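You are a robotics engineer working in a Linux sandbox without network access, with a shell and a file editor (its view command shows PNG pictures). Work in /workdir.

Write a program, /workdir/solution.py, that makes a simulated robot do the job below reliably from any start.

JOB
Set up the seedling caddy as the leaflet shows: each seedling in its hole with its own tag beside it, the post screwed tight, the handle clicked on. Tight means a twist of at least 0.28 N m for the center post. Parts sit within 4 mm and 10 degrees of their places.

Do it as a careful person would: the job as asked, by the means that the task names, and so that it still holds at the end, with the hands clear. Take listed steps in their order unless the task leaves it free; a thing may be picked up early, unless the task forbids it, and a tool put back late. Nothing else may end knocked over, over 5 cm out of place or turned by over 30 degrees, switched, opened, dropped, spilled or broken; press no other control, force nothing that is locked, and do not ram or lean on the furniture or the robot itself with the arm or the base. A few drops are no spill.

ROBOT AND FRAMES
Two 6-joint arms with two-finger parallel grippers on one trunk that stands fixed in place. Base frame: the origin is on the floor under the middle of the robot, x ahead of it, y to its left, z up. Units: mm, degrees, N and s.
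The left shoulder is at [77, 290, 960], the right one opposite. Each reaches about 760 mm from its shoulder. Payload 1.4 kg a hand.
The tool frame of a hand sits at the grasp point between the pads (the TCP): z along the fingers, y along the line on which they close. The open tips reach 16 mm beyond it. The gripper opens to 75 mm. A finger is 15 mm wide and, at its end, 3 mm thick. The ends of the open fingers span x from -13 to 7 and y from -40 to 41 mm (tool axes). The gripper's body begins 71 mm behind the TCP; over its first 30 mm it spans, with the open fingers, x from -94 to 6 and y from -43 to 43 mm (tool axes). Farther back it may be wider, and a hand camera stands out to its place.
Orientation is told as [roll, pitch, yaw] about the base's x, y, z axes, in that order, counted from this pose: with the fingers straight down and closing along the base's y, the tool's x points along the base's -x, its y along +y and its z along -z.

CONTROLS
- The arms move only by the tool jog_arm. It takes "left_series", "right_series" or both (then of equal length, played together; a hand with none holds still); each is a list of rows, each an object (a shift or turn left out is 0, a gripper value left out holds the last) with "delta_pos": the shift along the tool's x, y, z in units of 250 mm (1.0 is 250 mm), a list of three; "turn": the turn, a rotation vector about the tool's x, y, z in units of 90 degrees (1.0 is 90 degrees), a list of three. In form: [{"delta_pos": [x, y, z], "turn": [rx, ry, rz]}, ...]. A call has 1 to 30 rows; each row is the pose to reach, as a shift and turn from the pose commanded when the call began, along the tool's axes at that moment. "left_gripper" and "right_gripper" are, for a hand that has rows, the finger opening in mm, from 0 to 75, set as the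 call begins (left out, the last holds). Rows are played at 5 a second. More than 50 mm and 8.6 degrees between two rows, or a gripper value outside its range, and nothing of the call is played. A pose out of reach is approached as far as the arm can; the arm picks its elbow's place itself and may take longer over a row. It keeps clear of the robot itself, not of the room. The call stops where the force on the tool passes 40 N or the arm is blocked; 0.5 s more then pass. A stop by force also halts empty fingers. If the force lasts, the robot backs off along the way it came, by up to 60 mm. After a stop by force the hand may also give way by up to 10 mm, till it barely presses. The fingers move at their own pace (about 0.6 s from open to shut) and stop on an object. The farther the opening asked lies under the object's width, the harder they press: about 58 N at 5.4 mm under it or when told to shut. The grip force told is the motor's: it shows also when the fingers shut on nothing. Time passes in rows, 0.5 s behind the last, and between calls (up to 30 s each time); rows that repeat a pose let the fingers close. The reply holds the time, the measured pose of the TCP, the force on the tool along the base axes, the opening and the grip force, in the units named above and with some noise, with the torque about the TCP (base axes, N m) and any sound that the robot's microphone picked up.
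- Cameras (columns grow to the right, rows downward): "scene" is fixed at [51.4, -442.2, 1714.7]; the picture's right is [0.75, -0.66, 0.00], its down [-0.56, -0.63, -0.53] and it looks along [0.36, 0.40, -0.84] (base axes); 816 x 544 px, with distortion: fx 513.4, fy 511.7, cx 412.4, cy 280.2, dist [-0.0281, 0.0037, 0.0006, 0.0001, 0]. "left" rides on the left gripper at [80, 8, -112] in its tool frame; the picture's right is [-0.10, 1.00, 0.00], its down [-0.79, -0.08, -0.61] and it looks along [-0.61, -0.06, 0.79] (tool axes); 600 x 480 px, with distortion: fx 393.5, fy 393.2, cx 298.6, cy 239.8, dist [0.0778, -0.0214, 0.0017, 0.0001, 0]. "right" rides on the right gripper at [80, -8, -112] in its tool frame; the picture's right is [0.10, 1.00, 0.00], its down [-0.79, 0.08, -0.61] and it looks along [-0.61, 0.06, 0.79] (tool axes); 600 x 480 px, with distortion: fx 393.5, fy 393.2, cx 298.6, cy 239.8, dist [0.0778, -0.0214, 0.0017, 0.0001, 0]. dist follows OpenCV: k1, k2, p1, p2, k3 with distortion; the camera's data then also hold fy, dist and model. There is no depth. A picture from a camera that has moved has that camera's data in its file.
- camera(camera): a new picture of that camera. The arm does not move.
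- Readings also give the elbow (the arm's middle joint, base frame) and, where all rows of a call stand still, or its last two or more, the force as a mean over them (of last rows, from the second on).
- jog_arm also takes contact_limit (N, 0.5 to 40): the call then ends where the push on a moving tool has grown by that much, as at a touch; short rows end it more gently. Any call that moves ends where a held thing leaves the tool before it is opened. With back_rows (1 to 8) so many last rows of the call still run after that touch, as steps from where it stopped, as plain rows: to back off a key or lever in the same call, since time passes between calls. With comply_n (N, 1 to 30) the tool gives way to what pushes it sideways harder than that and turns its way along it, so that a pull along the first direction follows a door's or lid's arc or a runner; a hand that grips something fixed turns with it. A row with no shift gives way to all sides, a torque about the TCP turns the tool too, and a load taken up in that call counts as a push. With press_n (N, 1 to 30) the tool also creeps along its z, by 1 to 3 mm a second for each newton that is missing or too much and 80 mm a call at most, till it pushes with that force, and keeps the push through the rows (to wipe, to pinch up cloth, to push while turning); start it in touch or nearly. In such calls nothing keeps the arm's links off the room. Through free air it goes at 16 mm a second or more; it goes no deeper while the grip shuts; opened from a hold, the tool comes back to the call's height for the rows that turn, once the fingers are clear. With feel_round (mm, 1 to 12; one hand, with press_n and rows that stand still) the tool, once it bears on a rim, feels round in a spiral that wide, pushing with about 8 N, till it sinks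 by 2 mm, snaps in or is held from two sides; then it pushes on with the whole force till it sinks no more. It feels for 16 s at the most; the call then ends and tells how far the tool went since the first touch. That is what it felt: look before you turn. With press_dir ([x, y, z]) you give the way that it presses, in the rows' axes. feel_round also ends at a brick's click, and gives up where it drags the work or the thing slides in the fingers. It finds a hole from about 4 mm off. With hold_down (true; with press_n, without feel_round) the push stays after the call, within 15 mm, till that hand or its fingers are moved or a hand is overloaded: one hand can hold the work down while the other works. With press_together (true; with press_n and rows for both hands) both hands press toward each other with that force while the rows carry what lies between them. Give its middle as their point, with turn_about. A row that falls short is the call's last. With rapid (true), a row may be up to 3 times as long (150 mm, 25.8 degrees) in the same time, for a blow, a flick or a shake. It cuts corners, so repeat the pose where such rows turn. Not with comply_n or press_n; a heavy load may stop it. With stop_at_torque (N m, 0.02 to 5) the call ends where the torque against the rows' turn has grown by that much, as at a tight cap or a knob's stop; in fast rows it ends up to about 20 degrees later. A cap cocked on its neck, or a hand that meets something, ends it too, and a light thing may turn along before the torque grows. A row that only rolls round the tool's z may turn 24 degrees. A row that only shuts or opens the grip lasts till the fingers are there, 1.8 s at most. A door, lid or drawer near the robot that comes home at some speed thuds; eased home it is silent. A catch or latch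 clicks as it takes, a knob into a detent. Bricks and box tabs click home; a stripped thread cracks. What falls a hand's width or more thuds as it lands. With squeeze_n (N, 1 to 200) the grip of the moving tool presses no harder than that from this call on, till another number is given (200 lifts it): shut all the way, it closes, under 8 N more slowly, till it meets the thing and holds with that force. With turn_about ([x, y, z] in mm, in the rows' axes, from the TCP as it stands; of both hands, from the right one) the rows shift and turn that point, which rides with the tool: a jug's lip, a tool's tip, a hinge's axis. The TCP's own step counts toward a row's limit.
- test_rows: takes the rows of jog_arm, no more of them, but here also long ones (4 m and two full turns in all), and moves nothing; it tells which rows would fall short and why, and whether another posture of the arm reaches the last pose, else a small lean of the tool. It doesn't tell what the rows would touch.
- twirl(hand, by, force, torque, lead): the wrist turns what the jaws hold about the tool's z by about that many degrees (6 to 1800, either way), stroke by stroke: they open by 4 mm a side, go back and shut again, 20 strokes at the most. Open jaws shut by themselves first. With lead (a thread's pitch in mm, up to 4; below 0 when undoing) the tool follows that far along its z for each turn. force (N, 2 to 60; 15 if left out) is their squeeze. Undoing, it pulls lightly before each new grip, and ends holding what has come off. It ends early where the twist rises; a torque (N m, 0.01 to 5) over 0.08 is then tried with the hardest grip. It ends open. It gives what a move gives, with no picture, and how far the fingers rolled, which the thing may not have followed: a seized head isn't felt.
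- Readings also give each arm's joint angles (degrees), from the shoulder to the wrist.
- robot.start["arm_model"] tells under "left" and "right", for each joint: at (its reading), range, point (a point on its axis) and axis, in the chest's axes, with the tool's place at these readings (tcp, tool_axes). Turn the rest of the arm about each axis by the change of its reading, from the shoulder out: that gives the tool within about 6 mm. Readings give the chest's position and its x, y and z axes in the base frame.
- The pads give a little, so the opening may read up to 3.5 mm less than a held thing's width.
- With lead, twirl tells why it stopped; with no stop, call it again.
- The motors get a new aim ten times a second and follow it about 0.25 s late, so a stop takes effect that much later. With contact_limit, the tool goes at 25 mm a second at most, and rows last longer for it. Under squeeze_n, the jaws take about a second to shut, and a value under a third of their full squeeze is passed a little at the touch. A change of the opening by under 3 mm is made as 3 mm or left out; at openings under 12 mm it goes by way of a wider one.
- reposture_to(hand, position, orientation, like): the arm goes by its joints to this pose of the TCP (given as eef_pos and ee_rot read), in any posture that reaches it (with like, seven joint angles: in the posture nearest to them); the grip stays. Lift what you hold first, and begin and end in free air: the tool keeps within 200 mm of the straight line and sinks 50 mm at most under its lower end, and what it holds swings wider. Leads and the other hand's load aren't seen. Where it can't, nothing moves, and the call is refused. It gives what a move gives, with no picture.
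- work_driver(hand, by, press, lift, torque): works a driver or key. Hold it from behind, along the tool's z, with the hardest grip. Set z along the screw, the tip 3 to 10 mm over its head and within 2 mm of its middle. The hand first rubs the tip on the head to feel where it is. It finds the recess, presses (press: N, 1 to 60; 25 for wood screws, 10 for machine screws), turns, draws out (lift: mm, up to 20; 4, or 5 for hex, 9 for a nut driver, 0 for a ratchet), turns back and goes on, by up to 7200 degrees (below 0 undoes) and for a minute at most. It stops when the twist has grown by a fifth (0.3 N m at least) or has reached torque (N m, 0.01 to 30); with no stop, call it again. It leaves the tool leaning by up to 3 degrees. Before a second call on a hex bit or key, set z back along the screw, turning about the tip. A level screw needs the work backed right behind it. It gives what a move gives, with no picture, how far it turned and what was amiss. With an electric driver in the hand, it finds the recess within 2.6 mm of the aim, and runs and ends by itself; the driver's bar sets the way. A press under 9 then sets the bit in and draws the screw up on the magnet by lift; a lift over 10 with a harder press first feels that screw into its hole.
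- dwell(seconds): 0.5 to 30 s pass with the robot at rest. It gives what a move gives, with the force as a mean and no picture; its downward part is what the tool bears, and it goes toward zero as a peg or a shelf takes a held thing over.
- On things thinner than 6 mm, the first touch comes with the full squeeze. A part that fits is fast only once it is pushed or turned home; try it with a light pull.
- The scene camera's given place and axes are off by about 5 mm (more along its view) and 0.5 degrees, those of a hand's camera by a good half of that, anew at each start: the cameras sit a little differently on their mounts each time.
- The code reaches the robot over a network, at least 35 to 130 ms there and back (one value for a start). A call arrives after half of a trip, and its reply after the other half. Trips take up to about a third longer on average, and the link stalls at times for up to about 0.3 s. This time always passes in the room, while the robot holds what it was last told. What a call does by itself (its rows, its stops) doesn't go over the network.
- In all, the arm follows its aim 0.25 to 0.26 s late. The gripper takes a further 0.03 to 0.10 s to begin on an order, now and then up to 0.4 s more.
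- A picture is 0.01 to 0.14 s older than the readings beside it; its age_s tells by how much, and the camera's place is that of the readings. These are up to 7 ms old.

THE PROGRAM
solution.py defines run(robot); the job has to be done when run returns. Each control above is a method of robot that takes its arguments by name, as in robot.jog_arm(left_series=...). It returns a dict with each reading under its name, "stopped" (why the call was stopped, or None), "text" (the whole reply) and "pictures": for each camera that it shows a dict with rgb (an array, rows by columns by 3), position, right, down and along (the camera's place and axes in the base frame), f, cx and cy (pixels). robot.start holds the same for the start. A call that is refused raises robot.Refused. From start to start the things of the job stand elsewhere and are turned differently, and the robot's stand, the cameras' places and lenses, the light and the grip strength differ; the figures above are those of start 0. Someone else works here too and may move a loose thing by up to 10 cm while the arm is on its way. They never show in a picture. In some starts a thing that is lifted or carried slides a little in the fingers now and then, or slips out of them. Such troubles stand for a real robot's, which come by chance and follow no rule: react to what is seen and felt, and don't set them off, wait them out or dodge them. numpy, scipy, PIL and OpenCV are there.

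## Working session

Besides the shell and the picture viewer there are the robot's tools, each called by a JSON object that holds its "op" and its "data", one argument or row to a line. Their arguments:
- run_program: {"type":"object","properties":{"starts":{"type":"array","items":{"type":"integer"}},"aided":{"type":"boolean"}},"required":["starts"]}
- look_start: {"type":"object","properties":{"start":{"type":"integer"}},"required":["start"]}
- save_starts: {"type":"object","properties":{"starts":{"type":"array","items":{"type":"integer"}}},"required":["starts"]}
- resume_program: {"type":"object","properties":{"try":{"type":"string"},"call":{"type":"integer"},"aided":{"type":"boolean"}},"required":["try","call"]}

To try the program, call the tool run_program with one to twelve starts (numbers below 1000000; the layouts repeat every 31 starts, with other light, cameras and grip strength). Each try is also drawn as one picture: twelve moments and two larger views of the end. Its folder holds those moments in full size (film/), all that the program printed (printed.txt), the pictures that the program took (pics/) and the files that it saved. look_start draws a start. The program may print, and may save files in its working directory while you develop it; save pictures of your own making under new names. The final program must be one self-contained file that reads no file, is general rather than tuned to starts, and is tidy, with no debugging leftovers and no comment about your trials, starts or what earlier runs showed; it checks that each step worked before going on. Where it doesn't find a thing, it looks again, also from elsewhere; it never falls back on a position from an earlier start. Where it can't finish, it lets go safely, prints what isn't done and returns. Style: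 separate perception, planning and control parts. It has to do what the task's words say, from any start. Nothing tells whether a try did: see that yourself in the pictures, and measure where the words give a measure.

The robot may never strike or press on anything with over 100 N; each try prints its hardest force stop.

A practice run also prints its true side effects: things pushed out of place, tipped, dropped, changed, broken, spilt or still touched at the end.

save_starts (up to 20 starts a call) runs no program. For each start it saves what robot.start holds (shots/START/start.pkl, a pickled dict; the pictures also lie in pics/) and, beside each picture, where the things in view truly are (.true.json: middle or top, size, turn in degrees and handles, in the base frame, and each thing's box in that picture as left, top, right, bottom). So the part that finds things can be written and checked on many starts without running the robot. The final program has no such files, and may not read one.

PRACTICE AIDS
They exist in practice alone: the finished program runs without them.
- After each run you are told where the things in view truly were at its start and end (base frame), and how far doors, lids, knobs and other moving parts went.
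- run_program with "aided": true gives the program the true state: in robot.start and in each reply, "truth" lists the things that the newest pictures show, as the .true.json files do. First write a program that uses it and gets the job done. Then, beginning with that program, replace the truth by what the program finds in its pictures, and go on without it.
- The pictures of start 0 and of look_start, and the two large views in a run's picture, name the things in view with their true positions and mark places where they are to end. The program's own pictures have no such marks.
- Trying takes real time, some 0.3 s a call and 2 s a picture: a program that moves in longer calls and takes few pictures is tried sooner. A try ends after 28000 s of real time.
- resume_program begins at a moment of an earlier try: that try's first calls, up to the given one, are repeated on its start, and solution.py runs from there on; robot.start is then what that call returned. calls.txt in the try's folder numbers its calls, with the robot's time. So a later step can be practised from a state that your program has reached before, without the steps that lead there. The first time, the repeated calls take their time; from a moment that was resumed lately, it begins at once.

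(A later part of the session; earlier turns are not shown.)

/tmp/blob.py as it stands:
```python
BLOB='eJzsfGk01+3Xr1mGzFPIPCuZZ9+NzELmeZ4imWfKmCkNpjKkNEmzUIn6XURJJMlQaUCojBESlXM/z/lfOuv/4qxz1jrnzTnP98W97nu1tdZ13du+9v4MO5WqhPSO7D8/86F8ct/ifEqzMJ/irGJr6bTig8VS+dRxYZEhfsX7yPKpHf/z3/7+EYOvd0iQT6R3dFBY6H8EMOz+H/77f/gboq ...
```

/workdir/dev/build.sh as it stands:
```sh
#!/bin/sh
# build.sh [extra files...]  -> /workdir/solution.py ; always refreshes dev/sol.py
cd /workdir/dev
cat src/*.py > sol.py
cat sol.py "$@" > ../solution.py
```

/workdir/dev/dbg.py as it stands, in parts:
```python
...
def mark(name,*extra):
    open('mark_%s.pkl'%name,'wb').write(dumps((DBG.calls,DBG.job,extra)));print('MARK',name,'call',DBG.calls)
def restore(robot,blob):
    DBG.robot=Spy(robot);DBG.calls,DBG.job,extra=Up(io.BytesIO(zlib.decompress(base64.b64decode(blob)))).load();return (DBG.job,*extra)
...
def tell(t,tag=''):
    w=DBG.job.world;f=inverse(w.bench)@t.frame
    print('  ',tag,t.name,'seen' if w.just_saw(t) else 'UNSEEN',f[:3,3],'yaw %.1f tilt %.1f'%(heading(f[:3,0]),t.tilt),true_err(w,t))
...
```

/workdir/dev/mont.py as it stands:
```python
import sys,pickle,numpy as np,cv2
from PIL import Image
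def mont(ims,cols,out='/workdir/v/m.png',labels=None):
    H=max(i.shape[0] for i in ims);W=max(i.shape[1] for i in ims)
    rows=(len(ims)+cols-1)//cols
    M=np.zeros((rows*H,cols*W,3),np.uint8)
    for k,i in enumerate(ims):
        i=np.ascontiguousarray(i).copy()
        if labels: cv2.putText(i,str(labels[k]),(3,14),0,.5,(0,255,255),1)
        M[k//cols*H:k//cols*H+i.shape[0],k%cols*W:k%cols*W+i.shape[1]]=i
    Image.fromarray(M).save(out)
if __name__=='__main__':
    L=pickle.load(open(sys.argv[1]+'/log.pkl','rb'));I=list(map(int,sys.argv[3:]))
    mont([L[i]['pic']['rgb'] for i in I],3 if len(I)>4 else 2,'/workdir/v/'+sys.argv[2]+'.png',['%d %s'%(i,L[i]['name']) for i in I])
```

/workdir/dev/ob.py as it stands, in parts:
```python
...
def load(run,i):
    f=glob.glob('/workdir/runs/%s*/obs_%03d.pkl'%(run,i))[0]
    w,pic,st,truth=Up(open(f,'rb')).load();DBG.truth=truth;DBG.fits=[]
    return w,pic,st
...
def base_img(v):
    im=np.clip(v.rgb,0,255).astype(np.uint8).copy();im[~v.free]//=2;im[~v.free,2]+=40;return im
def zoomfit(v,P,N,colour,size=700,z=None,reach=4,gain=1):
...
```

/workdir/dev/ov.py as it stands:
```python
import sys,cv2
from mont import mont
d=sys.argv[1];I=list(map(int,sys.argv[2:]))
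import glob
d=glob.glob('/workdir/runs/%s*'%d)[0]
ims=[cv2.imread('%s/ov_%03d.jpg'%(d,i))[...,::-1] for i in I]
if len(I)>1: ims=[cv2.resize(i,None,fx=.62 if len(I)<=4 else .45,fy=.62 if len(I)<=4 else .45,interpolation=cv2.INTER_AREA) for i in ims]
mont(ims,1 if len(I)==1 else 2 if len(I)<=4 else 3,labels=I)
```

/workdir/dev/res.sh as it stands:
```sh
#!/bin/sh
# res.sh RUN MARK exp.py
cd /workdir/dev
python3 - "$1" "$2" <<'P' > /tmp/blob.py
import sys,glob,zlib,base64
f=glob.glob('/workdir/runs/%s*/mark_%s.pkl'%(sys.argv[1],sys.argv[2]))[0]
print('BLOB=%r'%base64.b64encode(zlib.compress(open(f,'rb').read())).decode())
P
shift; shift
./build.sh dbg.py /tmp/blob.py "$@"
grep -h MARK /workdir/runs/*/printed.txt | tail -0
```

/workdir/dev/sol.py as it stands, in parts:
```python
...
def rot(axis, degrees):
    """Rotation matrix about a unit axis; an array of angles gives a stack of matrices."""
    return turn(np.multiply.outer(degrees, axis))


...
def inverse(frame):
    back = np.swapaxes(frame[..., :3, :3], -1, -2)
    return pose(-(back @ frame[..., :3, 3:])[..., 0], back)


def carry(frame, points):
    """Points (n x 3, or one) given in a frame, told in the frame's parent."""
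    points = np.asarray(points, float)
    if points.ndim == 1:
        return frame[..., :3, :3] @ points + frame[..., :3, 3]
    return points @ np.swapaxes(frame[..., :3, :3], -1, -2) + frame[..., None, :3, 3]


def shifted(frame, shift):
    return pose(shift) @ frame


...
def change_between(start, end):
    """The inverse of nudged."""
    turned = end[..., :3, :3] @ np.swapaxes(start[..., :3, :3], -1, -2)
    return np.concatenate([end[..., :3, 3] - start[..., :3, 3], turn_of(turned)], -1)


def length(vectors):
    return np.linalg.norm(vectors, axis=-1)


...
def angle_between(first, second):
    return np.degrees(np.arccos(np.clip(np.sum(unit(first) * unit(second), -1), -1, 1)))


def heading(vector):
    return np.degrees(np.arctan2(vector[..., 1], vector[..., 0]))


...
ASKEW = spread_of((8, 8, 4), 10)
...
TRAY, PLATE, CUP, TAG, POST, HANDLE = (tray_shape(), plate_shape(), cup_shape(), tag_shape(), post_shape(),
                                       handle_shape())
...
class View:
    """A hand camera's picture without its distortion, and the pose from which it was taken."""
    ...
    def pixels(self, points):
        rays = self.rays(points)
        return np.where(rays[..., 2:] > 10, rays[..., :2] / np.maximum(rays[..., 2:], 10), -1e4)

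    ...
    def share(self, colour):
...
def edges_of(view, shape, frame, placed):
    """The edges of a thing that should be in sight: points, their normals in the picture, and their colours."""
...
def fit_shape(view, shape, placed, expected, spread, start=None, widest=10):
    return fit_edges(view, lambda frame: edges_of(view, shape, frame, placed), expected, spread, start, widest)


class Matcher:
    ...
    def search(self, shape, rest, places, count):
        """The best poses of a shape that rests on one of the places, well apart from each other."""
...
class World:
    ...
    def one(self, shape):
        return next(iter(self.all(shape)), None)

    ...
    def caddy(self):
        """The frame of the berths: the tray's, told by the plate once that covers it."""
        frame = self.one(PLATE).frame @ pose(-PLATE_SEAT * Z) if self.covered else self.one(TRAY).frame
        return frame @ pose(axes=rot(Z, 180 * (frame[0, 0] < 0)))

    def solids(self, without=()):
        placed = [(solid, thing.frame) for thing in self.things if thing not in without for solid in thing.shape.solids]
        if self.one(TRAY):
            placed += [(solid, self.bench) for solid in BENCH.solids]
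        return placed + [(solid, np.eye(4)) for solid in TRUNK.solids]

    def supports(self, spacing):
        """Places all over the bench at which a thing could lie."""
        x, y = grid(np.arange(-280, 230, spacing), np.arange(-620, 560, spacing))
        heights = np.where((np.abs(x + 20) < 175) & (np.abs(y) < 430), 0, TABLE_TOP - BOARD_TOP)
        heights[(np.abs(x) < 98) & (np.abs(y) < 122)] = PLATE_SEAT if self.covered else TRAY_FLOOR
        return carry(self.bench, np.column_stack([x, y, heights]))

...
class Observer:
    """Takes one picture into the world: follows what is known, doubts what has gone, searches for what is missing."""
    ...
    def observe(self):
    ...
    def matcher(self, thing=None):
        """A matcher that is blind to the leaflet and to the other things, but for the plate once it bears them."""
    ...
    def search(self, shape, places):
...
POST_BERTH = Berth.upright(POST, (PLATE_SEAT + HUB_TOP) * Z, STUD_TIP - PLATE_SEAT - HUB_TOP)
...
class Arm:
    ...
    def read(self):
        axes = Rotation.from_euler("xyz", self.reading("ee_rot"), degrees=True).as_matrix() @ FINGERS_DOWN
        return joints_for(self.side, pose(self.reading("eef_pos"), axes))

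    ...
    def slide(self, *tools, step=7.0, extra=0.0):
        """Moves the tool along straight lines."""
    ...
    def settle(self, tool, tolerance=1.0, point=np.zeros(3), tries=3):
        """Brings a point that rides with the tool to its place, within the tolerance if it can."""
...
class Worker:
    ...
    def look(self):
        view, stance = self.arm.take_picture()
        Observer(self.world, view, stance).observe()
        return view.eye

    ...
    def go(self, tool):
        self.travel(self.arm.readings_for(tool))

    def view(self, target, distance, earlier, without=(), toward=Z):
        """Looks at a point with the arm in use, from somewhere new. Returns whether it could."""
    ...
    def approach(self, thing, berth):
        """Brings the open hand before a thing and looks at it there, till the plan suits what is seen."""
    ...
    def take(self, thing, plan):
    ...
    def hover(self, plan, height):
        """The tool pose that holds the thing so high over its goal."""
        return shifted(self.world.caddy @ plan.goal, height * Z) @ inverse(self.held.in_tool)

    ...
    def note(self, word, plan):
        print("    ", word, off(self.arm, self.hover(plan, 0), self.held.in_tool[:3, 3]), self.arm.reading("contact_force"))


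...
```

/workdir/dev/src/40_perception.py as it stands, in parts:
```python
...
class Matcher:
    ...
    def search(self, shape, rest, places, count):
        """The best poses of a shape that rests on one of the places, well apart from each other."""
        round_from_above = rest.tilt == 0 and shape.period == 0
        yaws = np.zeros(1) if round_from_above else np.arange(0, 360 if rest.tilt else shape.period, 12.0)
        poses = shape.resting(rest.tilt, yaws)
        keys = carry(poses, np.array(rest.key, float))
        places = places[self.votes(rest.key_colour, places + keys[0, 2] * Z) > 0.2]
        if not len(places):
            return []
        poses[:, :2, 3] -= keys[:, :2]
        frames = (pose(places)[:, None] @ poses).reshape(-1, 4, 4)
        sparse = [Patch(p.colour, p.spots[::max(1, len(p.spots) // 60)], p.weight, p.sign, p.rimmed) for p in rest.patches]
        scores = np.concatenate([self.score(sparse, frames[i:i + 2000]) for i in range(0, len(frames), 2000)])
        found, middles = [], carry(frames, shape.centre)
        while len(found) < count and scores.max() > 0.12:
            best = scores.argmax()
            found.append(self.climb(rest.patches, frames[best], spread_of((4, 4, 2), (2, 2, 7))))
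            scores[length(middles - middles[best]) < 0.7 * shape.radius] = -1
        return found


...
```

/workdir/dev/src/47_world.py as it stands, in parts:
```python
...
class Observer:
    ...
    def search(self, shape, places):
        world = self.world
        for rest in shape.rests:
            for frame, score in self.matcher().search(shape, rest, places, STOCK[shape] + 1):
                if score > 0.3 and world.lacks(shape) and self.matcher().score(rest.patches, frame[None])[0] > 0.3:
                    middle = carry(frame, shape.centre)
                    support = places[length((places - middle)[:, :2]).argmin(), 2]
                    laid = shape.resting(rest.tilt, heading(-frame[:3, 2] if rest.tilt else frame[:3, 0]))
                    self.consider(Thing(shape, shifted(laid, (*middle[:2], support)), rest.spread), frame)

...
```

```bash
cd /workdir/dev; cat > e3.py <<'E'
def run(robot):
    j,=restore(robot,BLOB);w=j.world;t=w.one(POST)
    plan=j.approach(t,POST_BERTH);arm=j.arm
    tool=w.caddy@plan.goal@plan.grasp
    print('plan',plan.side,plan.cost,plan.berth is POST_BERTH,'tilt at pick',angle_between((t.frame@plan.grasp)[:3,2],-Z),'place',angle_between(tool[:3,2],-Z),heading(tool[:3,2]))
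    tell(t,'before');j.take(t,plan);print('width',arm.opening,change_between(inverse(plan.grasp),t.in_tool));tell(t,'held')
    j.go(j.hover(plan,plan.berth.depth+20));j.look();tell(t,'hover')
    mark('posthover',plan)
    depth,tip=plan.berth.depth,t.in_tool[:3,3]
    for count in range(5):
        offset = 0.6 * np.sqrt(count) * rot(Z, 137.5 * count) @ X
        arm.slide(shifted(j.hover(plan, depth + 5), offset))
        arm.settle(shifted(j.hover(plan, depth + 5), offset), 1.0, tip, 2)
        j.note("above", plan)
        if not count: j.look();tell(t,'above')
        arm.slide(shifted(j.hover(plan, depth - 10), offset), step=3)
        j.note("pecked", plan)
        j.look();tell(t,'pecked');mark('peck%d'%count,plan)
E
./res.sh 013 plate e3.py; cat ../runs/013_start4/calls.txt | sed -n '55,62p'
```

```text
55 133.1 s jog_arm
56 135.2 s jog_arm
57 136.2 s jog_arm
58 138.0 s jog_arm
59 140.6 s jog_arm
60 140.7 s camera
61 145.9 s jog_arm
62 147.7 s jog_arm
```

{"op": "resume_program", "data": {
  "try": "013_start4",
  "call": 60,
  "aided": true
}}

```text
start 4: the program crashed; ended at 141 s after 0 calls; force stops 0; side effects: none; picture: runs/017_start4/film.png
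truly, at the start (base frame, mm): cup plate middle [488.0, 419.0, 764.0], turned 6.0 degrees; collard seedling middle [499.0, -111.0, 794.0], turned -100.0 degrees; collard tag middle [309.0, -280.0, 778.0], turned -90.0 degrees; kohlrabi seedling middle [382.0, -105.0, 794.0], turned -21.0 degrees; kohlrabi tag middle [259.0, -280.0, 778.0], turned -90.0 degrees; mustard seedling middle [499.0, -195.0, 795.0], turned -88.0 degrees; mustard tag middle [259.0, -110.0, 778.0], turned -90.0 degrees; mustard seedling middle [419.0, -290.0, 795.0], turned 4.0 degrees; mustard tag middle [309.0, -195.0, 778.0], turned -90.0 degrees; collard seedling middle [368.0, -200.0, 794.0], turned 48.0 degrees; collard tag middle [309.0, -110.0, 778.0], turned -90.0 degrees; kohlrabi seedling middle [532.0, -335.0, 794.0], turned -149.0 degrees; kohlrabi tag middle [259.0, -195.0, 778.0], turned -90.0 degrees; center post middle [277.0, 354.0, 762.0], turned 149.0 degrees; carry handle middle [255.0, 457.0, 761.0], turned 141.0 degrees; caddy board middle [394.0, 80.0, 754.0], turned -90.0 degrees
truly, at the end (base frame, mm): cup plate middle [414.0, 81.0, 783.0], turned -90.0 degrees; collard seedling middle [499.0, -111.0, 794.0], turned -100.0 degrees; kohlrabi seedling middle [382.0, -105.0, 794.0], turned -21.0 degrees; mustard seedling middle [499.0, -195.0, 795.0], turned -88.0 degrees; mustard seedling middle [419.0, -290.0, 795.0], turned 4.0 degrees; collard seedling middle [368.0, -200.0, 794.0], turned 48.0 degrees; collard tag middle [309.0, -110.0, 778.0], turned -90.0 degrees; kohlrabi seedling middle [532.0, -335.0, 794.0], turned -149.0 degrees; center post middle [277.0, 354.0, 762.0], turned 149.0 degrees; carry handle middle [255.0, 457.0, 761.0], turned 141.0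 degrees; green drip tray middle [414.0, 80.0, 780.0], turned -90.0 degrees; caddy board middle [394.0, 80.0, 754.0], turned -90.0 degrees; leaflet middle [703.0, 0.0, 873.0], turned -88.0 degrees; dosing cup middle [604.0, -680.0, 925.0], turned -90.0 degrees; lock ring middle [604.0, -680.0, 899.0], turned -90.0 degrees; red tray middle [614.0, -490.0, 752.0], turned -90.0 degrees
Traceback (most recent call last):
  File "solution.py", line 1755, in run
    plan=j.approach(t,POST_BERTH);arm=j.arm
  File "solution.py", line 1566, in approach
    plan, planned = Errand(self.planner, thing, berth).plan(), inverse(self.world.bench) @ thing.frame
                    ~~~~~~^^^^^^^^^^^^^^^^^^^^^^^^^^^^
  File "solution.py", line 1282, in __init__
    self.stations = [Station(planner, side, thing) for side in SIDES.values()]
                     ~~~~~~~^^^^^^^^^^^^^^^^^^^^^^
  File "solution.py", line 1236, in __init__
    self.planner, self.side, self.shape = planner, side, thing.shape
                                                         ^^^^^^^^^^^
AttributeError: 'NoneType' object has no attribute 'shape'
```

```bash
cd /workdir; head -40 runs/013_start4/printed.txt; head -30 runs/015_start4/printed.txt; python3 dev/ov.py 013 5 6 7 8
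```

```text
 pic 1 c6 L 0.1s 1 Tr |  
 pic 2 c8 L 0.2s 1 Tr | tr:146/151 
 pic 3 c10 L 0.4s 2 TrSe | tr:166/171 
 pic 4 c12 L 0.5s 2 TrSe | tr:169/171 
 pic 5 c14 L 0.6s 3 TrSeSe | tr:135/136 
 pic 6 c16 L 0.3s 4 TrPl | tr:55/56 
 pic 7 c18 L 0.7s 5 TrPlHa | tr:109/111 pl:287/290 
 pic 8 c21 R 0.5s 5 TrSePlHa | tr:171/188 pl:229/283 
 pic 9 c23 R 0.5s 6 TrSeTa | tr:141/143 
 pic 10 c25 R 0.5s 6 TrPlHa | tr:160/160 pl:234/287 
 pic 11 c27 R 0.3s 6 TrSeTa | tr:131/135 
 pic 12 c29 R 0.8s 9 TrSeSeSeSeSe | tr:70/72 
 pic 13 c31 R 0.4s 9 SeSeSeSe |  
 pic 14 c33 R 0.7s 15 TrSeSeTaSeSeTaTaTaTaTa | tr:100/105 
 pic 15 c35 R 0.3s 15 TrSeTaSeSeSeSeTaTaTaTaTa | tr:71/71 
    kohlrabi seedling seen [ -33.11 -185.52    2.07] yaw 3.4 tilt 0.5 true [ -32. -185.   44.] yaw -21.0 tilt 0 err [-1.47 -0.38  2.07]
    collard seedling UNSEEN [  84.83 -189.82    0.65] yaw -2.3 tilt 0.3 true [  85. -191.   44.] yaw -100.0 tilt 0 err [-0.29  1.03  0.65]
    plate UNSEEN [ 73.94 339.01  10.84] yaw 96.0 tilt 0.2 true [ 74. 339.  14.] yaw 6.0 tilt 0 err [-0.07  0.    0.34]
    handle UNSEEN [-170.83  365.65   15.03] yaw 53.0 tilt 104.1 true [-159.  377.   11.] yaw 141.0 tilt 104 err [-0.44  2.48 -0.48]
    mustard tag seen [-152.78 -189.03   -0.9 ] yaw 179.9 tilt 1.5 true [-155. -190.   28.] yaw -90.0 tilt 0 err [ 1.55  0.72 -0.91]
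    mustard seedling seen [  84.17 -274.55    0.87] yaw -16.0 tilt 0.1 true [  85. -275.   45.] yaw -88.0 tilt 0 err [-0.8   0.35 -0.13]
    mustard seedling seen [   4.3  -369.26    1.56] yaw 2.8 tilt 0.6 true [   5. -370.   45.] yaw 4.0 tilt 0 err [-1.    1.05  0.55]
    kohlrabi seedling seen [ 117.27 -414.17    0.95] yaw -5.3 tilt 0.2 true [ 118. -415.   44.] yaw -149.0 tilt 0 err [-0.88  0.84  0.95]
    collard seedling seen [ -45.59 -279.66    0.85] yaw -11.7 tilt 0.7 true [ -46. -280.   44.] yaw 48.0 tilt 0 err [-0.12  0.46  0.85]
    collard tag seen [-102.39 -188.51   -0.96] yaw 0.2 tilt 1.6 true [-105. -190.   28.] yaw -90.0 tilt 0 err [ 1.96  1.05 -0.97]
    mustard tag seen [ -98.07 -274.77   -0.82] yaw 0.1 tilt 8.5 true [-105. -275.   28.] yaw -90.0 tilt 0 err [ 2.8   0.19 -1.13]
    collard tag seen [-102.25 -360.31   -1.16] yaw 0.5 tilt 1.2 true [-105. -360.   28.] yaw -90.0 tilt 0 err [ 2.15 -0.28 -1.16]
    kohlrabi tag seen [-152.17 -274.87   -1.25] yaw -0.0 tilt 1.7 true [-155. -275.   28.] yaw -90.0 tilt 0 err [ 2.    0.2  -1.27]
    kohlrabi tag seen [-152.32 -360.15   -1.32] yaw 0.6 tilt 1.3 true [-155. -360.   28.] yaw -90.0 tilt 0 err [ 2.07 -0.29 -1.33]
MARK survey call 35
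 pic 16 c39 L 0.1s 15 Pl | pl:264/266 
plan plate 1 0.08605830809650106 [ 0.  0. 29.]
   before plate seen [ 73.97 339.    10.88] yaw 95.9 tilt 0.2 true [ 74. 339.  14.] yaw 6.0 tilt 0 err [-0.04 -0.    0.38]
 pic 17 c48 L 0.1s 15 Pl | pl:194/201 
    width 23.0 52.8 [ 0.41 -0.01  0.41 -0.05 -0.02  0.11]
   held plate seen [ 72.88 337.39  41.  ] yaw 95.8 tilt 0.6 true [ 73. 339.  44.] yaw 6.0 tilt 1 err [-0.08 -1.61  0.5 ]
 pic 18 c50 L 0.1s 15 SePl | pl:194/199 
     above [-1.95  0.98 34.72  0.49  0.29 -0.02] [-6.2, 2.7, -1.9]
     pecked [ 0.58 -0.5  30.52 -0.01 -0.09  0.01] [0.2, -0.1, 0.5]
     lowered [ 0.05 -0.34  0.9  -0.03 -0.1   0.02] [1.7, -0.9, 2.1]
 pic 20 c64 R 0.2s 15 SeSeSeSe |  
plan mustard seedling -1 1.1481527563434166 [43. 80.  4.]
   before mustard seedling seen [  84.5  -272.7     0.95] yaw -16.0 tilt 0.1 true [  85. -275.   45.] yaw -88.0 tilt 0 err [-0.51  2.41 -0.05]
 pic 21 c73 R 0.2s 15 SeSeSe | se:29/44 
    width 43.7 6.5 [-0.63 -0.28  0.52 -0.54  0.58  0.31]
   held mustard seedling seen [  81.51 -273.38   33.29] yaw -15.8 tilt 0.5 true [  83. -276.   77.] yaw -88.0 tilt 0 err [-1.2   2.37  0.28]
 pic 22 c75 R 0.2s 15 PlSe | pl:72/80 se:30/45 
     above [-1.    1.03 31.8  -0.08 -0.2   0.03] [5.9, 8.0, -0.6]
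     pecked [ 1.3   1.31 22.75  0.38 -0.39 -0.07] [-1.4, -1.2, 0.9]
     above [-1.06 -0.37 27.57 -0.22  0.2  -0.05] [-2.3, -3.5, -2.3]
     pecked [-0.6   1.4  22.86  0.2  -0.07  0.06] [1.2, -1.2, -0.2]
     above [ 1.22 -0.15 32.29  0.2  -0.34 -0.11] [2.5, 3.1, 1.9]
     pecked [ 1.85 -0.39 21.99  0.22 -0.23 -0.12] [-1.4, -1.5, 1.3]
     lowered [ 2.01  0.51  0.2   0.4  -0.36 -0.06] [-3.5, -4.6, 0.9]
     shaken [ 3.06  0.55  0.45  0.35 -0.4  -0.15] [3.4, 4.4, 1.9]
 pic 23 c93 R 0.2s 15 PlSe | pl:107/121 
   after mustard seedling seen [41.13 81.82  5.95] yaw 75.5 tilt 0.5 true [44. 82. 49.] yaw 3.0 tilt 0 err [-3.04 -0.51  0.94]
 pic 24 c96 R 0.5s 15 SeSePlSeTaTaTa | pl:192/211 ta:18/31 ta:34/50 
plan collard seedling -1 0.4088676435265922 [43.  0.  4.]
   before collard seedling seen [ -45.93 -281.5     1.76] yaw -11.7 tilt 0.3 true [ -46. -280.   44.] yaw 48.0 tilt 0 err [-0.15 -1.61  1.76]
 pic 25 c107 R 0.9s 15 SeSePlSeSeTaTa | pl:145/153 se:33/47 ta:14/25 ta:22/57 DOUBT mustard tag
    width 44.3 5.6 [-2.71  0.15  1.84  0.46 -0.15 -0.17]
   held collard seedling seen [ -47.59 -279.06   35.52] yaw -11.8 tilt 0.9 true [ -46. -280.   80.] yaw 48.0 tilt 1 err [-2.17  0.6  -0.48]
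 pic 26 c109 R 0.7s 15 PlSeSe | pl:145/147 se:35/47 DOUBT mustard tag
     above [-1.46  0.83 28.84 -0.09  0.09  0.15] [2.9, 2.3, -0.1]
     pecked [-0.26  1.1  21.44  0.13  0.05  0.09] [2.4, 3.0, -0.3]
     lowered [-0.38 -0.24 -0.04  0.13  0.11  0.03] [3.1, 3.4, 5.1]
     shaken [ 0.29 -1.16 -0.18 -0.08  0.22 -0.05] [-8.0, -6.8, 0.7]
 pic 27 c119 R 0.3s 15 PlSeSe | pl:176/185 DOUBT mustard tag
   after collard seedling seen [41.33  1.01  6.51] yaw -75.1 tilt 0.3 true [43.  1. 48.] yaw -15.0 tilt 0 err [-1.66 -0.24  2.51]
```

View /workdir/v/m.png

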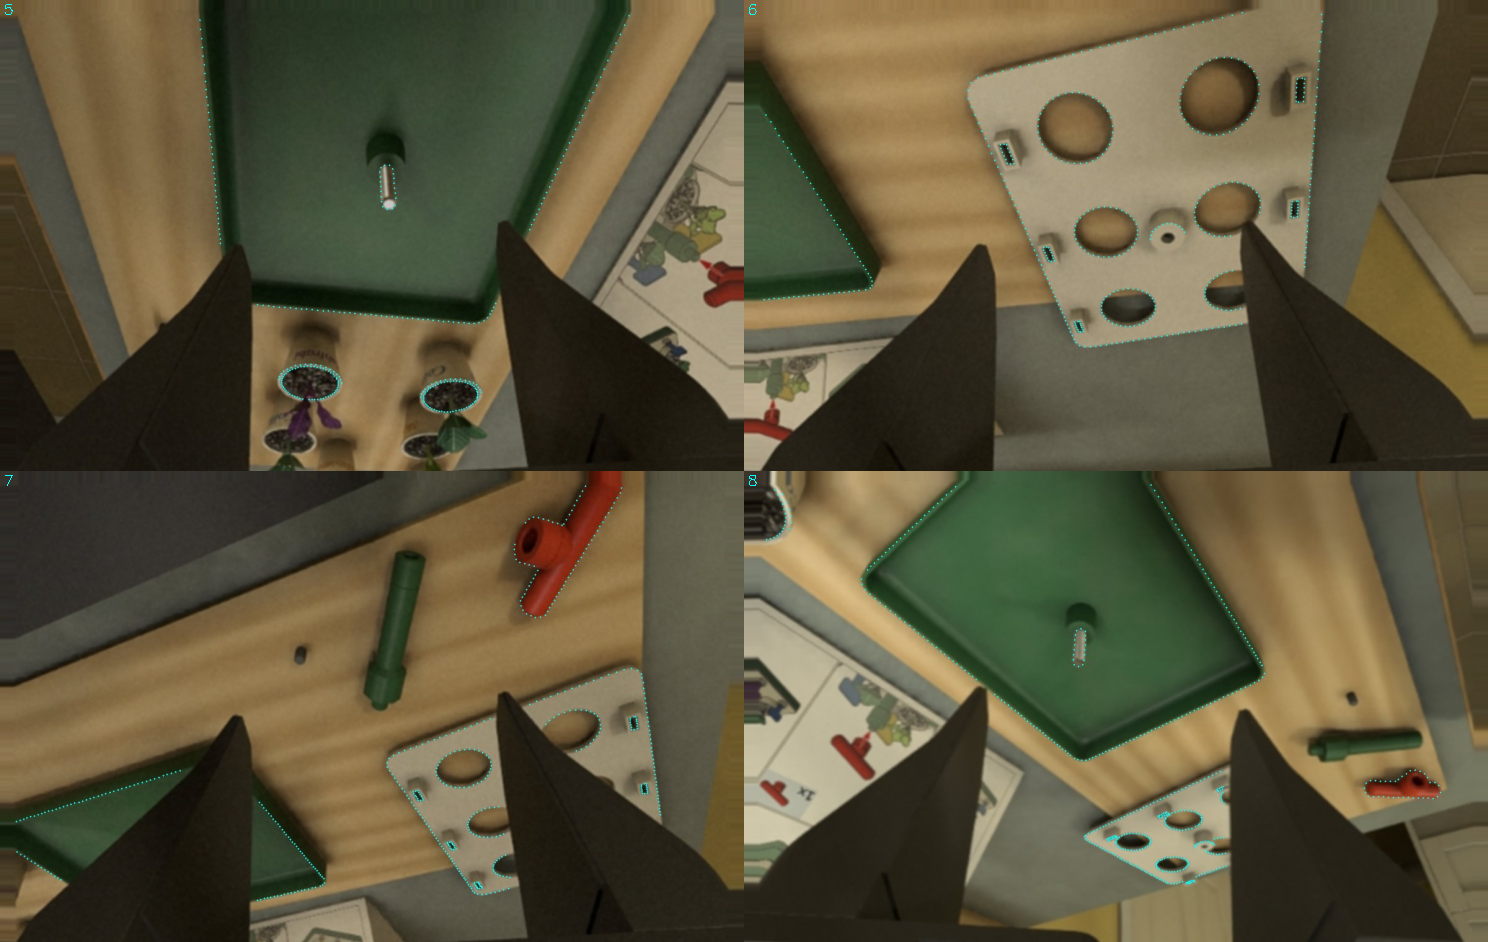

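```bash
cd /workdir/dev; ls ../runs/013_start4 | head -8; cat > t11.py <<'E'
from ob import *
w,pic,st=load('013',7);v=View(pic);o=Observer(w,v,st);o.observe()
places=w.supports(4.0)
for rest in POST.rests:
    for f,s in o.matcher().search(POST,rest,places,2):
        print(rest.tilt,s,carry(inverse(w.bench)@f,POST.centre),heading(-f[:3,2]))
        fit=fit_shape(v,POST,w.solids(),f,ASKEW);print(fit.agreed,fit.seen)
u=v.pixels(carry(w.bench,np.array([-137,274,12.])));print(u,v.rgb[int(u[1])-2:int(u[1])+3,int(u[0])-9:int(u[0])+9:3].round().astype(int).tolist())
mont([base_img(v),(np.dstack([v.share('green')]*3)*255).astype(np.uint8)],2)
E
python3 t11.py; cat mont.py
```

```text
calls.txt
film
film.png
mark_plate.pkl
mark_survey.pkl
obs_001.pkl
obs_002.pkl
obs_003.pkl
87 0.7474412291375268 [-135.18  272.45    7.98] -29.98951256839114
12 71
87 0.5863774927023485 [-92.62 250.5   14.4 ] -22.911650756932712
16 54
0 0.6240440286557178 [-145.87  271.58   50.82] 47.68323003053671
17 46
0 0.6902952394226438 [-164.1   282.49   52.63] 103.49870133075771
21 55
[317.66 135.81] [[[33, 44, 23], [37, 55, 30], [46, 65, 39], [61, 75, 52], [47, 67, 41], [39, 62, 33]], [[32, 44, 22], [36, 54, 29], [49, 66, 41], [60, 74, 51], [46, 67, 40], [38, 61, 32]], [[31, 44, 22], [35, 54, 28], [50, 67, 43], [58, 74, 50], [45, 66, 39], [38, 61, 31]], [[32, 45, 23], [35, 55, 29], [51, 67, 44], [58, 74, 51], [44, 65, 38], [38, 59, 30]], [[32, 47, 24], [37, 55, 31], [52, 68, 45], [57, 73, 51], [44, 65, 39], [38, 59, 30]]]
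import sys,pickle,numpy as np,cv2
from PIL import Image
def mont(ims,cols,out='/workdir/v/m.png',labels=None):
    H=max(i.shape[0] for i in ims);W=max(i.shape[1] for i in ims)
    rows=(len(ims)+cols-1)//cols
    M=np.zeros((rows*H,cols*W,3),np.uint8)
    for k,i in enumerate(ims):
        i=np.ascontiguousarray(i).copy()
        if labels: cv2.putText(i,str(labels[k]),(3,14),0,.5,(0,255,255),1)
        M[k//cols*H:k//cols*H+i.shape[0],k%cols*W:k%cols*W+i.shape[1]]=i
    Image.fromarray(M).save(out)
if __name__=='__main__':
    L=pickle.load(open(sys.argv[1]+'/log.pkl','rb'));I=list(map(int,sys.argv[3:]))
    mont([L[i]['pic']['rgb'] for i in I],3 if len(I)>4 else 2,'/workdir/v/'+sys.argv[2]+'.png',['%d %s'%(i,L[i]['name']) for i in I])
```

View /workdir/v/m.png

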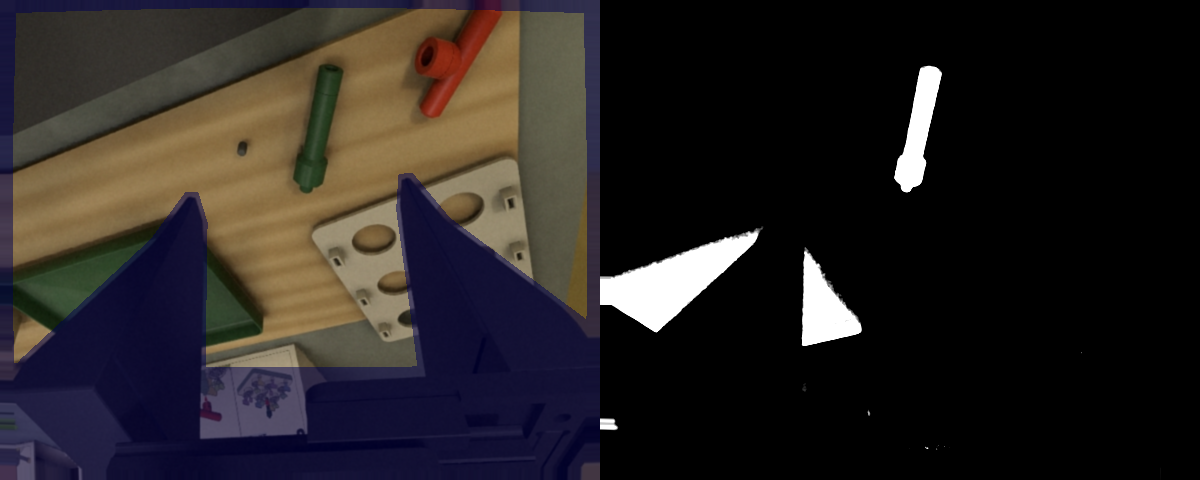

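```bash
cd /workdir/dev; cat >> t11.py <<'E'
f,s=o.matcher().search(POST,POST.rests[0],places,2)[0]
fit=fit_shape(v,POST,w.solids(),f,ASKEW)
mont([zoomfit(v,*edges_of(v,POST,g,w.solids()),gain=1.6,size=600) for g in (f,fit.frame)],2)
print(inverse(w.bench)@fit.frame)
E
python3 t11.py | tail -4
```

```text
[[ -0.     0.55  -0.84 -86.99]
 [ -0.03   0.83   0.55 248.75]
 [  1.     0.03   0.02   7.47]
 [  0.     0.     0.     1.  ]]
```

View /workdir/v/m.png

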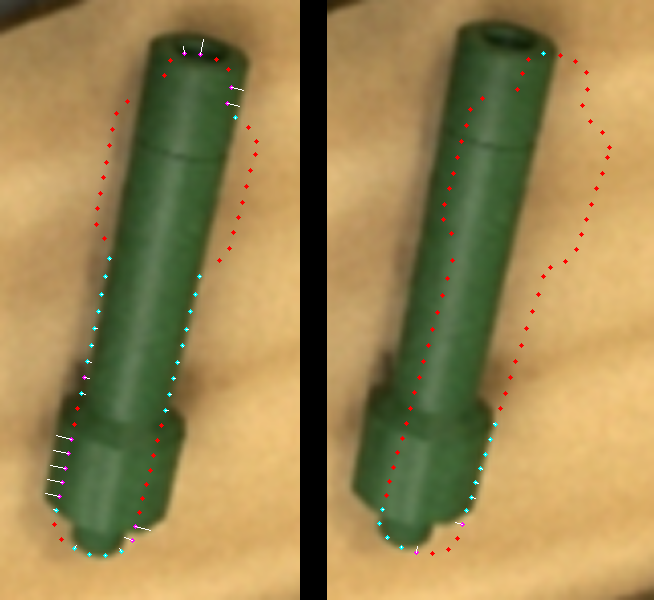

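```bash
cd /workdir/dev; python3 - <<'P'
import re
p='src/40_perception.py';s=open(p).read()
s=s.replace("""            scores[length(middles - middles[best]) < 0.7 * shape.radius] = -1
""","""            scores[(length(middles - middles[best]) < 0.7 * shape.radius) & (frames[:, :3, 2] @ frames[best, :3, 2] > 0)] = -1
""")
open(p,'w').write(s)
p='src/47_world.py';s=open(p).read()
s=s.replace("STOCK[shape] + 1)","STOCK[shape] + 3)")
open(p,'w').write(s)
s=open('e3.py').read()
s=s.replace("t=w.one(POST)\n","j.view(carry(w.bench,np.array([-140,270,20.])),320,[],w.things,Z-0.7*X);t=w.one(POST)\n")
open('e3.py','w').write(s)
P
./res.sh 013 plate e3.py; python3 t11.py | head -8
```

```text
[317.66 135.81] [[[33, 44, 23], [37, 55, 30], [46, 65, 39], [61, 75, 52], [47, 67, 41], [39, 62, 33]], [[32, 44, 22], [36, 54, 29], [49, 66, 41], [60, 74, 51], [46, 67, 40], [38, 61, 32]], [[31, 44, 22], [35, 54, 28], [50, 67, 43], [58, 74, 50], [45, 66, 39], [38, 61, 31]], [[32, 45, 23], [35, 55, 29], [51, 67, 44], [58, 74, 51], [44, 65, 38], [38, 59, 30]], [[32, 47, 24], [37, 55, 31], [52, 68, 45], [57, 73, 51], [44, 65, 39], [38, 59, 30]]]Traceback (most recent call last):
  File "/workdir/dev/t11.py", line 10, in <module>
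    f,s=o.matcher().search(POST,POST.rests[0],places,2)[0]
        ~~~~~~~~~~~~~~~~~~~~~~~~~~~~~~~~~~~~~~~~~~~~~~~^^^
IndexError: list index out of range
```

{"op": "resume_program", "data": {
  "try": "013_start4",
  "call": 60,
  "aided": true
}}

```text
start 4: the program ran to its end; ended at 224 s after 41 calls; force stops 0; side effects: caddy post is still touched; picture: runs/018_start4/film.png
truly, at the start (base frame, mm): cup plate middle [488.0, 419.0, 764.0], turned 6.0 degrees; collard seedling middle [499.0, -111.0, 794.0], turned -100.0 degrees; collard tag middle [309.0, -280.0, 778.0], turned -90.0 degrees; kohlrabi seedling middle [382.0, -105.0, 794.0], turned -21.0 degrees; kohlrabi tag middle [259.0, -280.0, 778.0], turned -90.0 degrees; mustard seedling middle [499.0, -195.0, 795.0], turned -88.0 degrees; mustard tag middle [259.0, -110.0, 778.0], turned -90.0 degrees; mustard seedling middle [419.0, -290.0, 795.0], turned 4.0 degrees; mustard tag middle [309.0, -195.0, 778.0], turned -90.0 degrees; collard seedling middle [368.0, -200.0, 794.0], turned 48.0 degrees; collard tag middle [309.0, -110.0, 778.0], turned -90.0 degrees; kohlrabi seedling middle [532.0, -335.0, 794.0], turned -149.0 degrees; kohlrabi tag middle [259.0, -195.0, 778.0], turned -90.0 degrees; center post middle [277.0, 354.0, 762.0], turned 149.0 degrees; carry handle middle [255.0, 457.0, 761.0], turned 141.0 degrees; caddy board middle [394.0, 80.0, 754.0], turned -90.0 degrees
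truly, at the end (base frame, mm): cup plate middle [415.0, 86.0, 783.0], turned -91.0 degrees; collard seedling middle [499.0, -111.0, 794.0], turned -100.0 degrees; kohlrabi seedling middle [382.0, -105.0, 794.0], turned -21.0 degrees; kohlrabi tag middle [259.0, -280.0, 778.0], turned -90.0 degrees; mustard seedling middle [499.0, -195.0, 795.0], turned -88.0 degrees; mustard tag middle [259.0, -110.0, 778.0], turned -90.0 degrees; mustard seedling middle [419.0, -290.0, 795.0], turned 4.0 degrees; collard seedling middle [368.0, -200.0, 794.0], turned 48.0 degrees; collard tag middle [309.0, -110.0, 778.0], turned -90.0 degrees; kohlrabi seedling middle [532.0, -335.0, 794.0], turned -149.0 degrees; kohlrabi tag middle [259.0, -195.0, 778.0], turned -90.0 degrees; center post middle [412.0, 82.0, 863.0], turned 75.0 degrees; carry handle middle [255.0, 457.0, 761.0], turned 141.0 degrees; green drip tray middle [414.0, 85.0, 780.0], turned -91.0 degrees; caddy board middle [394.0, 80.0, 754.0], turned -90.0 degrees; leaflet middle [703.0, 0.0, 873.0], turned -88.0 degrees
23522109659
   before post seen [-182.11  299.74    6.54] yaw 139.8 tilt 85.9 true [-137.  274.   12.] yaw 149.0 tilt 87 err [ 0.39 -1.17 -1.7 ]
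    at grasp [ 2.16 -1.22  2.17  0.12 -0.48  0.34]
 pic 22 c73 L 0.1s 16 HaPo | po:105/117 
width 25.9 [ 1.84  0.16  0.91 -0.18  0.39  0.02]
   held post seen [-182.07  300.     41.67] yaw 140.8 tilt 86.3 true [-137.  274.   45.] yaw 144.0 tilt 87 err [ 0.52 -0.82  0.13]
 pic 23 c75 L 0.3s 16 SeSePlTaSeSeSeSeTaTaPo | pl:50/54 po:93/118 
   hover post seen [-0.97  5.44 79.91] yaw 75.3 tilt 1.2 true [ -1.   5. 133.] yaw 76.0 tilt 1 err [ 0.33 -0.62 -0.11]
MARK posthover call 75
     above [ 0.56  0.49 17.38 -0.04 -0.1  -0.2 ] [2.3, -0.6, 0.1]
 pic 24 c79 L 0.3s 16 SeSePlTaSeSeSeSeTaTaPo | pl:72/76 po:84/117 
   above post seen [ 1.84  2.32 65.31] yaw 75.1 tilt 1.1 true [  1.   2. 119.] yaw 75.0 tilt 0 err [ 0.37 -0.57 -0.7 ]
     pecked [-0.83 -2.27  4.29  0.21  0.07 -0.42] [1.1, -0.4, 3.4]
 pic 25 c81 L 0.3s 16 SeSePlTaSeSeTaTaPo | pl:101/105 po:90/118 
   pecked post seen [ 0.38 -0.15 52.48] yaw 74.9 tilt 1.0 true [  1.   0. 106.] yaw 75.0 tilt 0 err [-0.99 -0.96 -0.52]
MARK peck0 call 81
     above [-1.15 -0.07 16.37  0.19 -0.   -0.11] [2.2, -0.9, -0.5]
     pecked [-2.25  1.07  4.95  0.06  0.3  -0.16] [-0.9, 0.4, 4.2]
 pic 26 c86 L 0.3s 16 SeSePlTaSeSeTaTaPo | pl:90/100 po:89/118 
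   pecked post seen [ 0.16  2.29 53.57] yaw 75.1 tilt 0.2 true [  0.   3. 107.] yaw 75.0 tilt 0 err [ 0.23 -0.84 -0.43]
MARK peck1 call 86
     above [ 0.79 -0.72 16.63  0.2  -0.07  0.01] [1.9, -0.3, -0.9]
     pecked [ 0.7  -1.76 12.3  -0.75  0.12  0.54] [2.7, 1.8, 5.7]
 pic 27 c91 L 0.3s 16 SeSePlTaSeSeTaTaPo | pl:47/72 po:91/119 ta:9/13 
   pecked post seen [ 2.66 -1.21 60.42] yaw 75.8 tilt 1.1 true [  3.   2. 113.] yaw 76.0 tilt 1 err [-0.29 -2.24  0.41]
MARK peck2 call 91
     above [-0.2   0.96 16.53  0.06  0.04 -0.02] [2.8, 0.0, -0.5]
     pecked [-0.98  1.33  5.35 -0.02  0.24 -0.06] [-1.4, 0.2, 0.8]
 pic 28 c96 L 0.3s 16 SeSePlTaSeSeTaPo | pl:87/101 po:89/118 
   pecked post seen [ 1.08  2.21 53.41] yaw 75.3 tilt 0.1 true [  1.   4. 106.] yaw 75.0 tilt 0 err [ 0.14 -1.72  0.41]
MARK peck3 call 96
     above [-2.85  0.63 17.03 -0.05  0.15  0.13] [2.0, -0.4, 0.1]
     pecked [-2.23 -0.51 11.89 -0.53  0.09  0.1 ] [-2.1, 1.3, 5.1]
 pic 29 c101 L 0.3s 16 SeSePlTaSeSeTaTaPo | pl:58/72 po:87/118 
   pecked post seen [-1.15  0.08 60.15] yaw 75.3 tilt 0.5 true [ -2.   2. 113.] yaw 75.0 tilt 0 err [ 0.97 -1.43  0.14]
MARK peck4 call 101
```

```bash
cd /workdir; head -8 runs/018_start4/printed.txt; python3 dev/ov.py 018 21 22 25 28
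```

```text
 pic 20 c62 L 0.4s 16 PlHaPo | pl:221/227 
 pic 21 c65 L 0.1s 16 HaPo |  
plan 1 1.6094399311450531 True tilt at pick 35.940298873573354 place 49.93833708150501 -104.59023522109659
   before post seen [-182.11  299.74    6.54] yaw 139.8 tilt 85.9 true [-137.  274.   12.] yaw 149.0 tilt 87 err [ 0.39 -1.17 -1.7 ]
    at grasp [ 2.16 -1.22  2.17  0.12 -0.48  0.34]
 pic 22 c73 L 0.1s 16 HaPo | po:105/117 
width 25.9 [ 1.84  0.16  0.91 -0.18  0.39  0.02]
   held post seen [-182.07  300.     41.67] yaw 140.8 tilt 86.3 true [-137.  274.   45.] yaw 144.0 tilt 87 err [ 0.52 -0.82  0.13]
```

View /workdir/v/m.png

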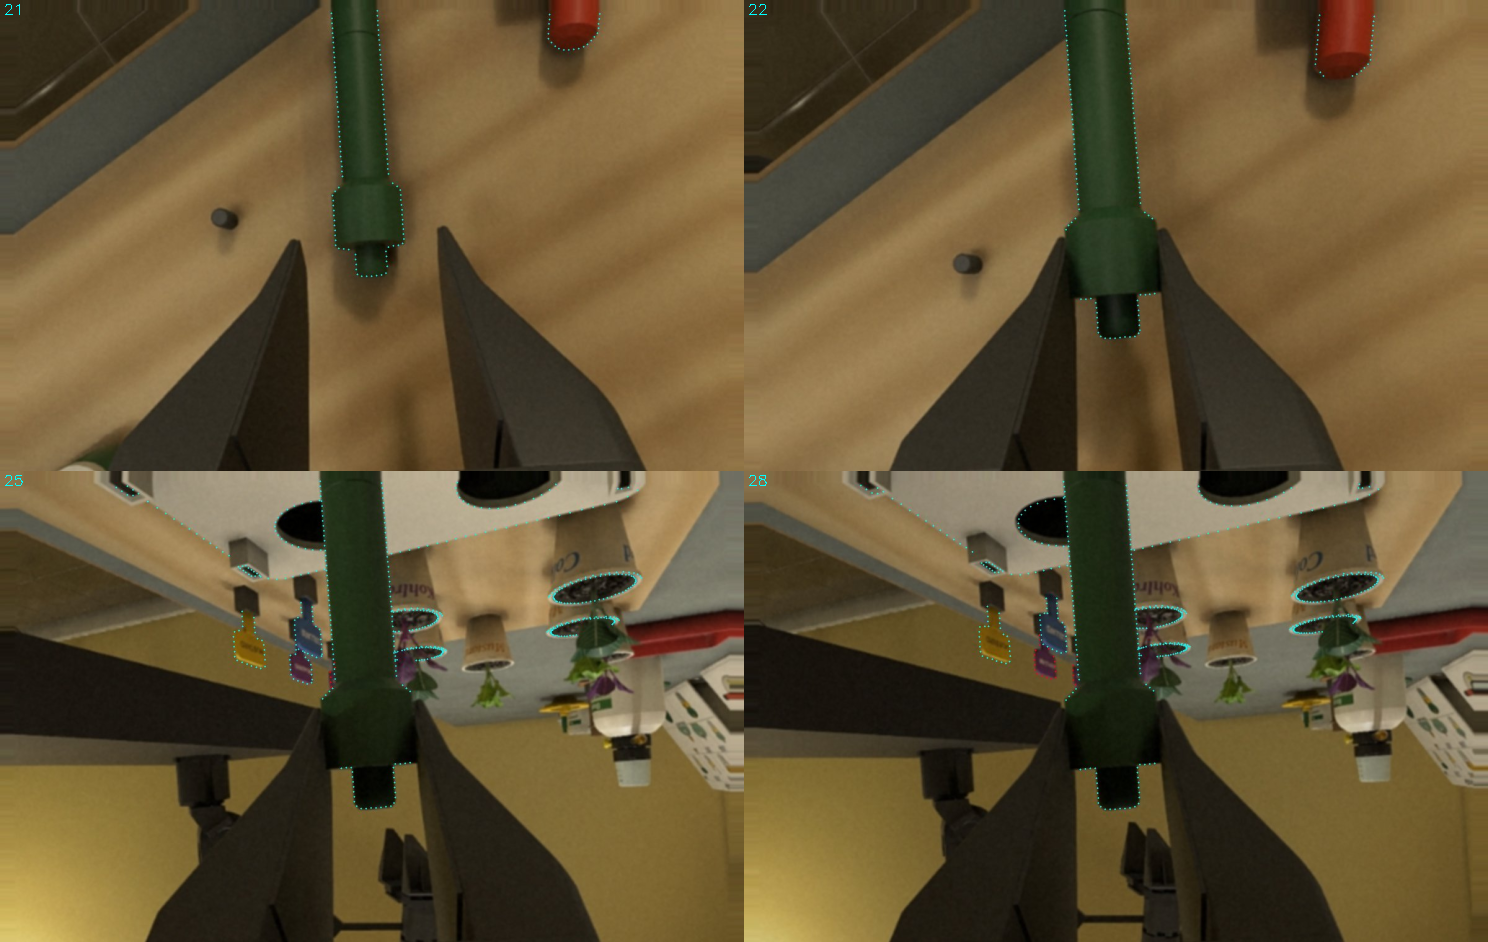

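```bash
cd /workdir/dev; cat t6.py t8.py t7.py | head -90
```

```text
from vis import *
LAY=pickle.load(open('layouts.pkl','rb'))
def truth_world(k,flip=0):
    w=World();T=pose((*LAY[k]['tray'],750));w.things.append(Thing(TRAY,T,np.eye(6)));w.calibration.place_landmark(TRAY,T,np.eye(6))
    for t in LAY[k]['things']:
        sh={'plate':PLATE,'seedling':CUP,'tag':TAG,'post':POST,'handle':HANDLE}.get(t['name'].split()[-1])
        if not sh: continue
        R=truthR(t,sh,flip);c={PLATE:3.5,CUP:44,TAG:28,POST:53,HANDLE:18.5}[sh]
        th=Thing(sh,pose(np.array(t['centre'])-c*R[:,2],R),np.eye(6))
        if t['tilt']==0: th.frame[2,3]=761 if sh is PLATE else 750
        if sh.kind_colours: th.votes[KINDS.index(t['name'].split()[0])]=5
        w.things.append(th)
    return w
def truthR(t,sh,flip=0):
    if sh is PLATE or sh is TAG: return rot(Z,t['yaw']+90)
    if sh is HANDLE: return rot(Z,t['yaw']+90)@rot(Y,-t['tilt'])
    if sh is CUP: return rot(Z,90)@rot(Y,-t['tilt'])
    return rot(Z,t['yaw']+180*flip)@rot(Y,-t['tilt'])
from t6 import *
def G(w,p,yaws): return w.bench@pose(p,rot(Z,np.array(yaws,float)))
def nearest(w,t,tool,skin):
    r=[]
    for th in w.things:
        if th is t: continue
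        r.append((float(Obstacles([(s,th.frame) for s in th.shape.solids]).clearance(tool,skin,30.)),th.name))
    for i,s in enumerate(BENCH.solids): r.append((float(Obstacles([(s,w.bench)]).clearance(tool,skin,30.)),'bench%d'%i))
    r.append((float(Obstacles([(s,np.eye(4)) for s in TRUNK.solids]).clearance(tool,skin,30.)),'trunk'))
    return '%.1f %s'%min(r)
def built(k,upto,flip=0):
    w=truth_world(k,flip);w.one(PLATE).frame=G(w,(0,0,29),0)
    for shape,spots,z in((CUP,LEAFLET,4),(TAG,SOCKETS,29))[:upto]:
        for at,kind in spots.items():
            c=[t for t in w.all(shape) if t.kind==kind and not t.done]
            if c: c[0].frame=G(w,(*at,z),0);c[0].done=True
    return w
if __name__=='__main__':
    w=built(4,1);P=Planner(w)
    for t in w.all(TAG): print(t.name,t.frame[:3,3],heading(t.frame[:3,0]))
    t=min([t for t in w.all(TAG) if t.kind=='collard'],key=lambda t:t.frame[1,3])
    for g in TAG.grasps[:32:2]:
        a=t.frame@g;b=G(w,(85,0,29),0)@g;sk=hand_skin(-1,50)
        print(a[:3,2],'%.0f %.0f'%(P.room(-1,a),P.room(-1,b)),nearest(w,t,a,sk),nearest(w,t,b,sk))
from t6 import *
def show(w,p,start):
    a=angle_between((start@p.grasp)[:3,2],-Z);b=angle_between((w.bench@p.goal@p.grasp)[:3,2],-Z)
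    return '%s%.1f(%d,%d)'%('LR'[p.side<0],p.cost,a,b)
def do(w,t,berth):
    out=[]
    for i in range(3):
        p=Errand(Planner(w),t,berth).plan()
        if p is None: out.append('NONE');break
        out.append(show(w,p,t.frame));t.frame=w.bench@p.goal
        if p.berth is berth: break
    t.frame=w.bench@berth.poses[0];t.done=True
    return '>'.join(out)
for k in map(int,sys.argv[1:]) if sys.argv[1:] else range(31):
    t0=time.time();w=truth_world(k);out=[]
    for group in ([PLATE_BERTH],CUP_BERTHS,TAG_BERTHS,[POST_BERTH],[HANDLE_ANY_WAY]):
        for b in group:
            c=[t for t in w.all(b.shape) if t.kind==b.kind and not t.done]
            if not c: out.append('?');continue
            twin=[o for o in group if o.kind==b.kind and o is not b]
            t=(max if not twin or b.poses[0,1,3]>twin[0].poses[0,1,3] else min)(c,key=lambda t:t.frame[1,3])
            out.append(do(w,t,b))
        out.append('|')
    print(k,LAY[k]['tray'],' '.join(out),'%.0fs'%(time.time()-t0),flush=True)
```

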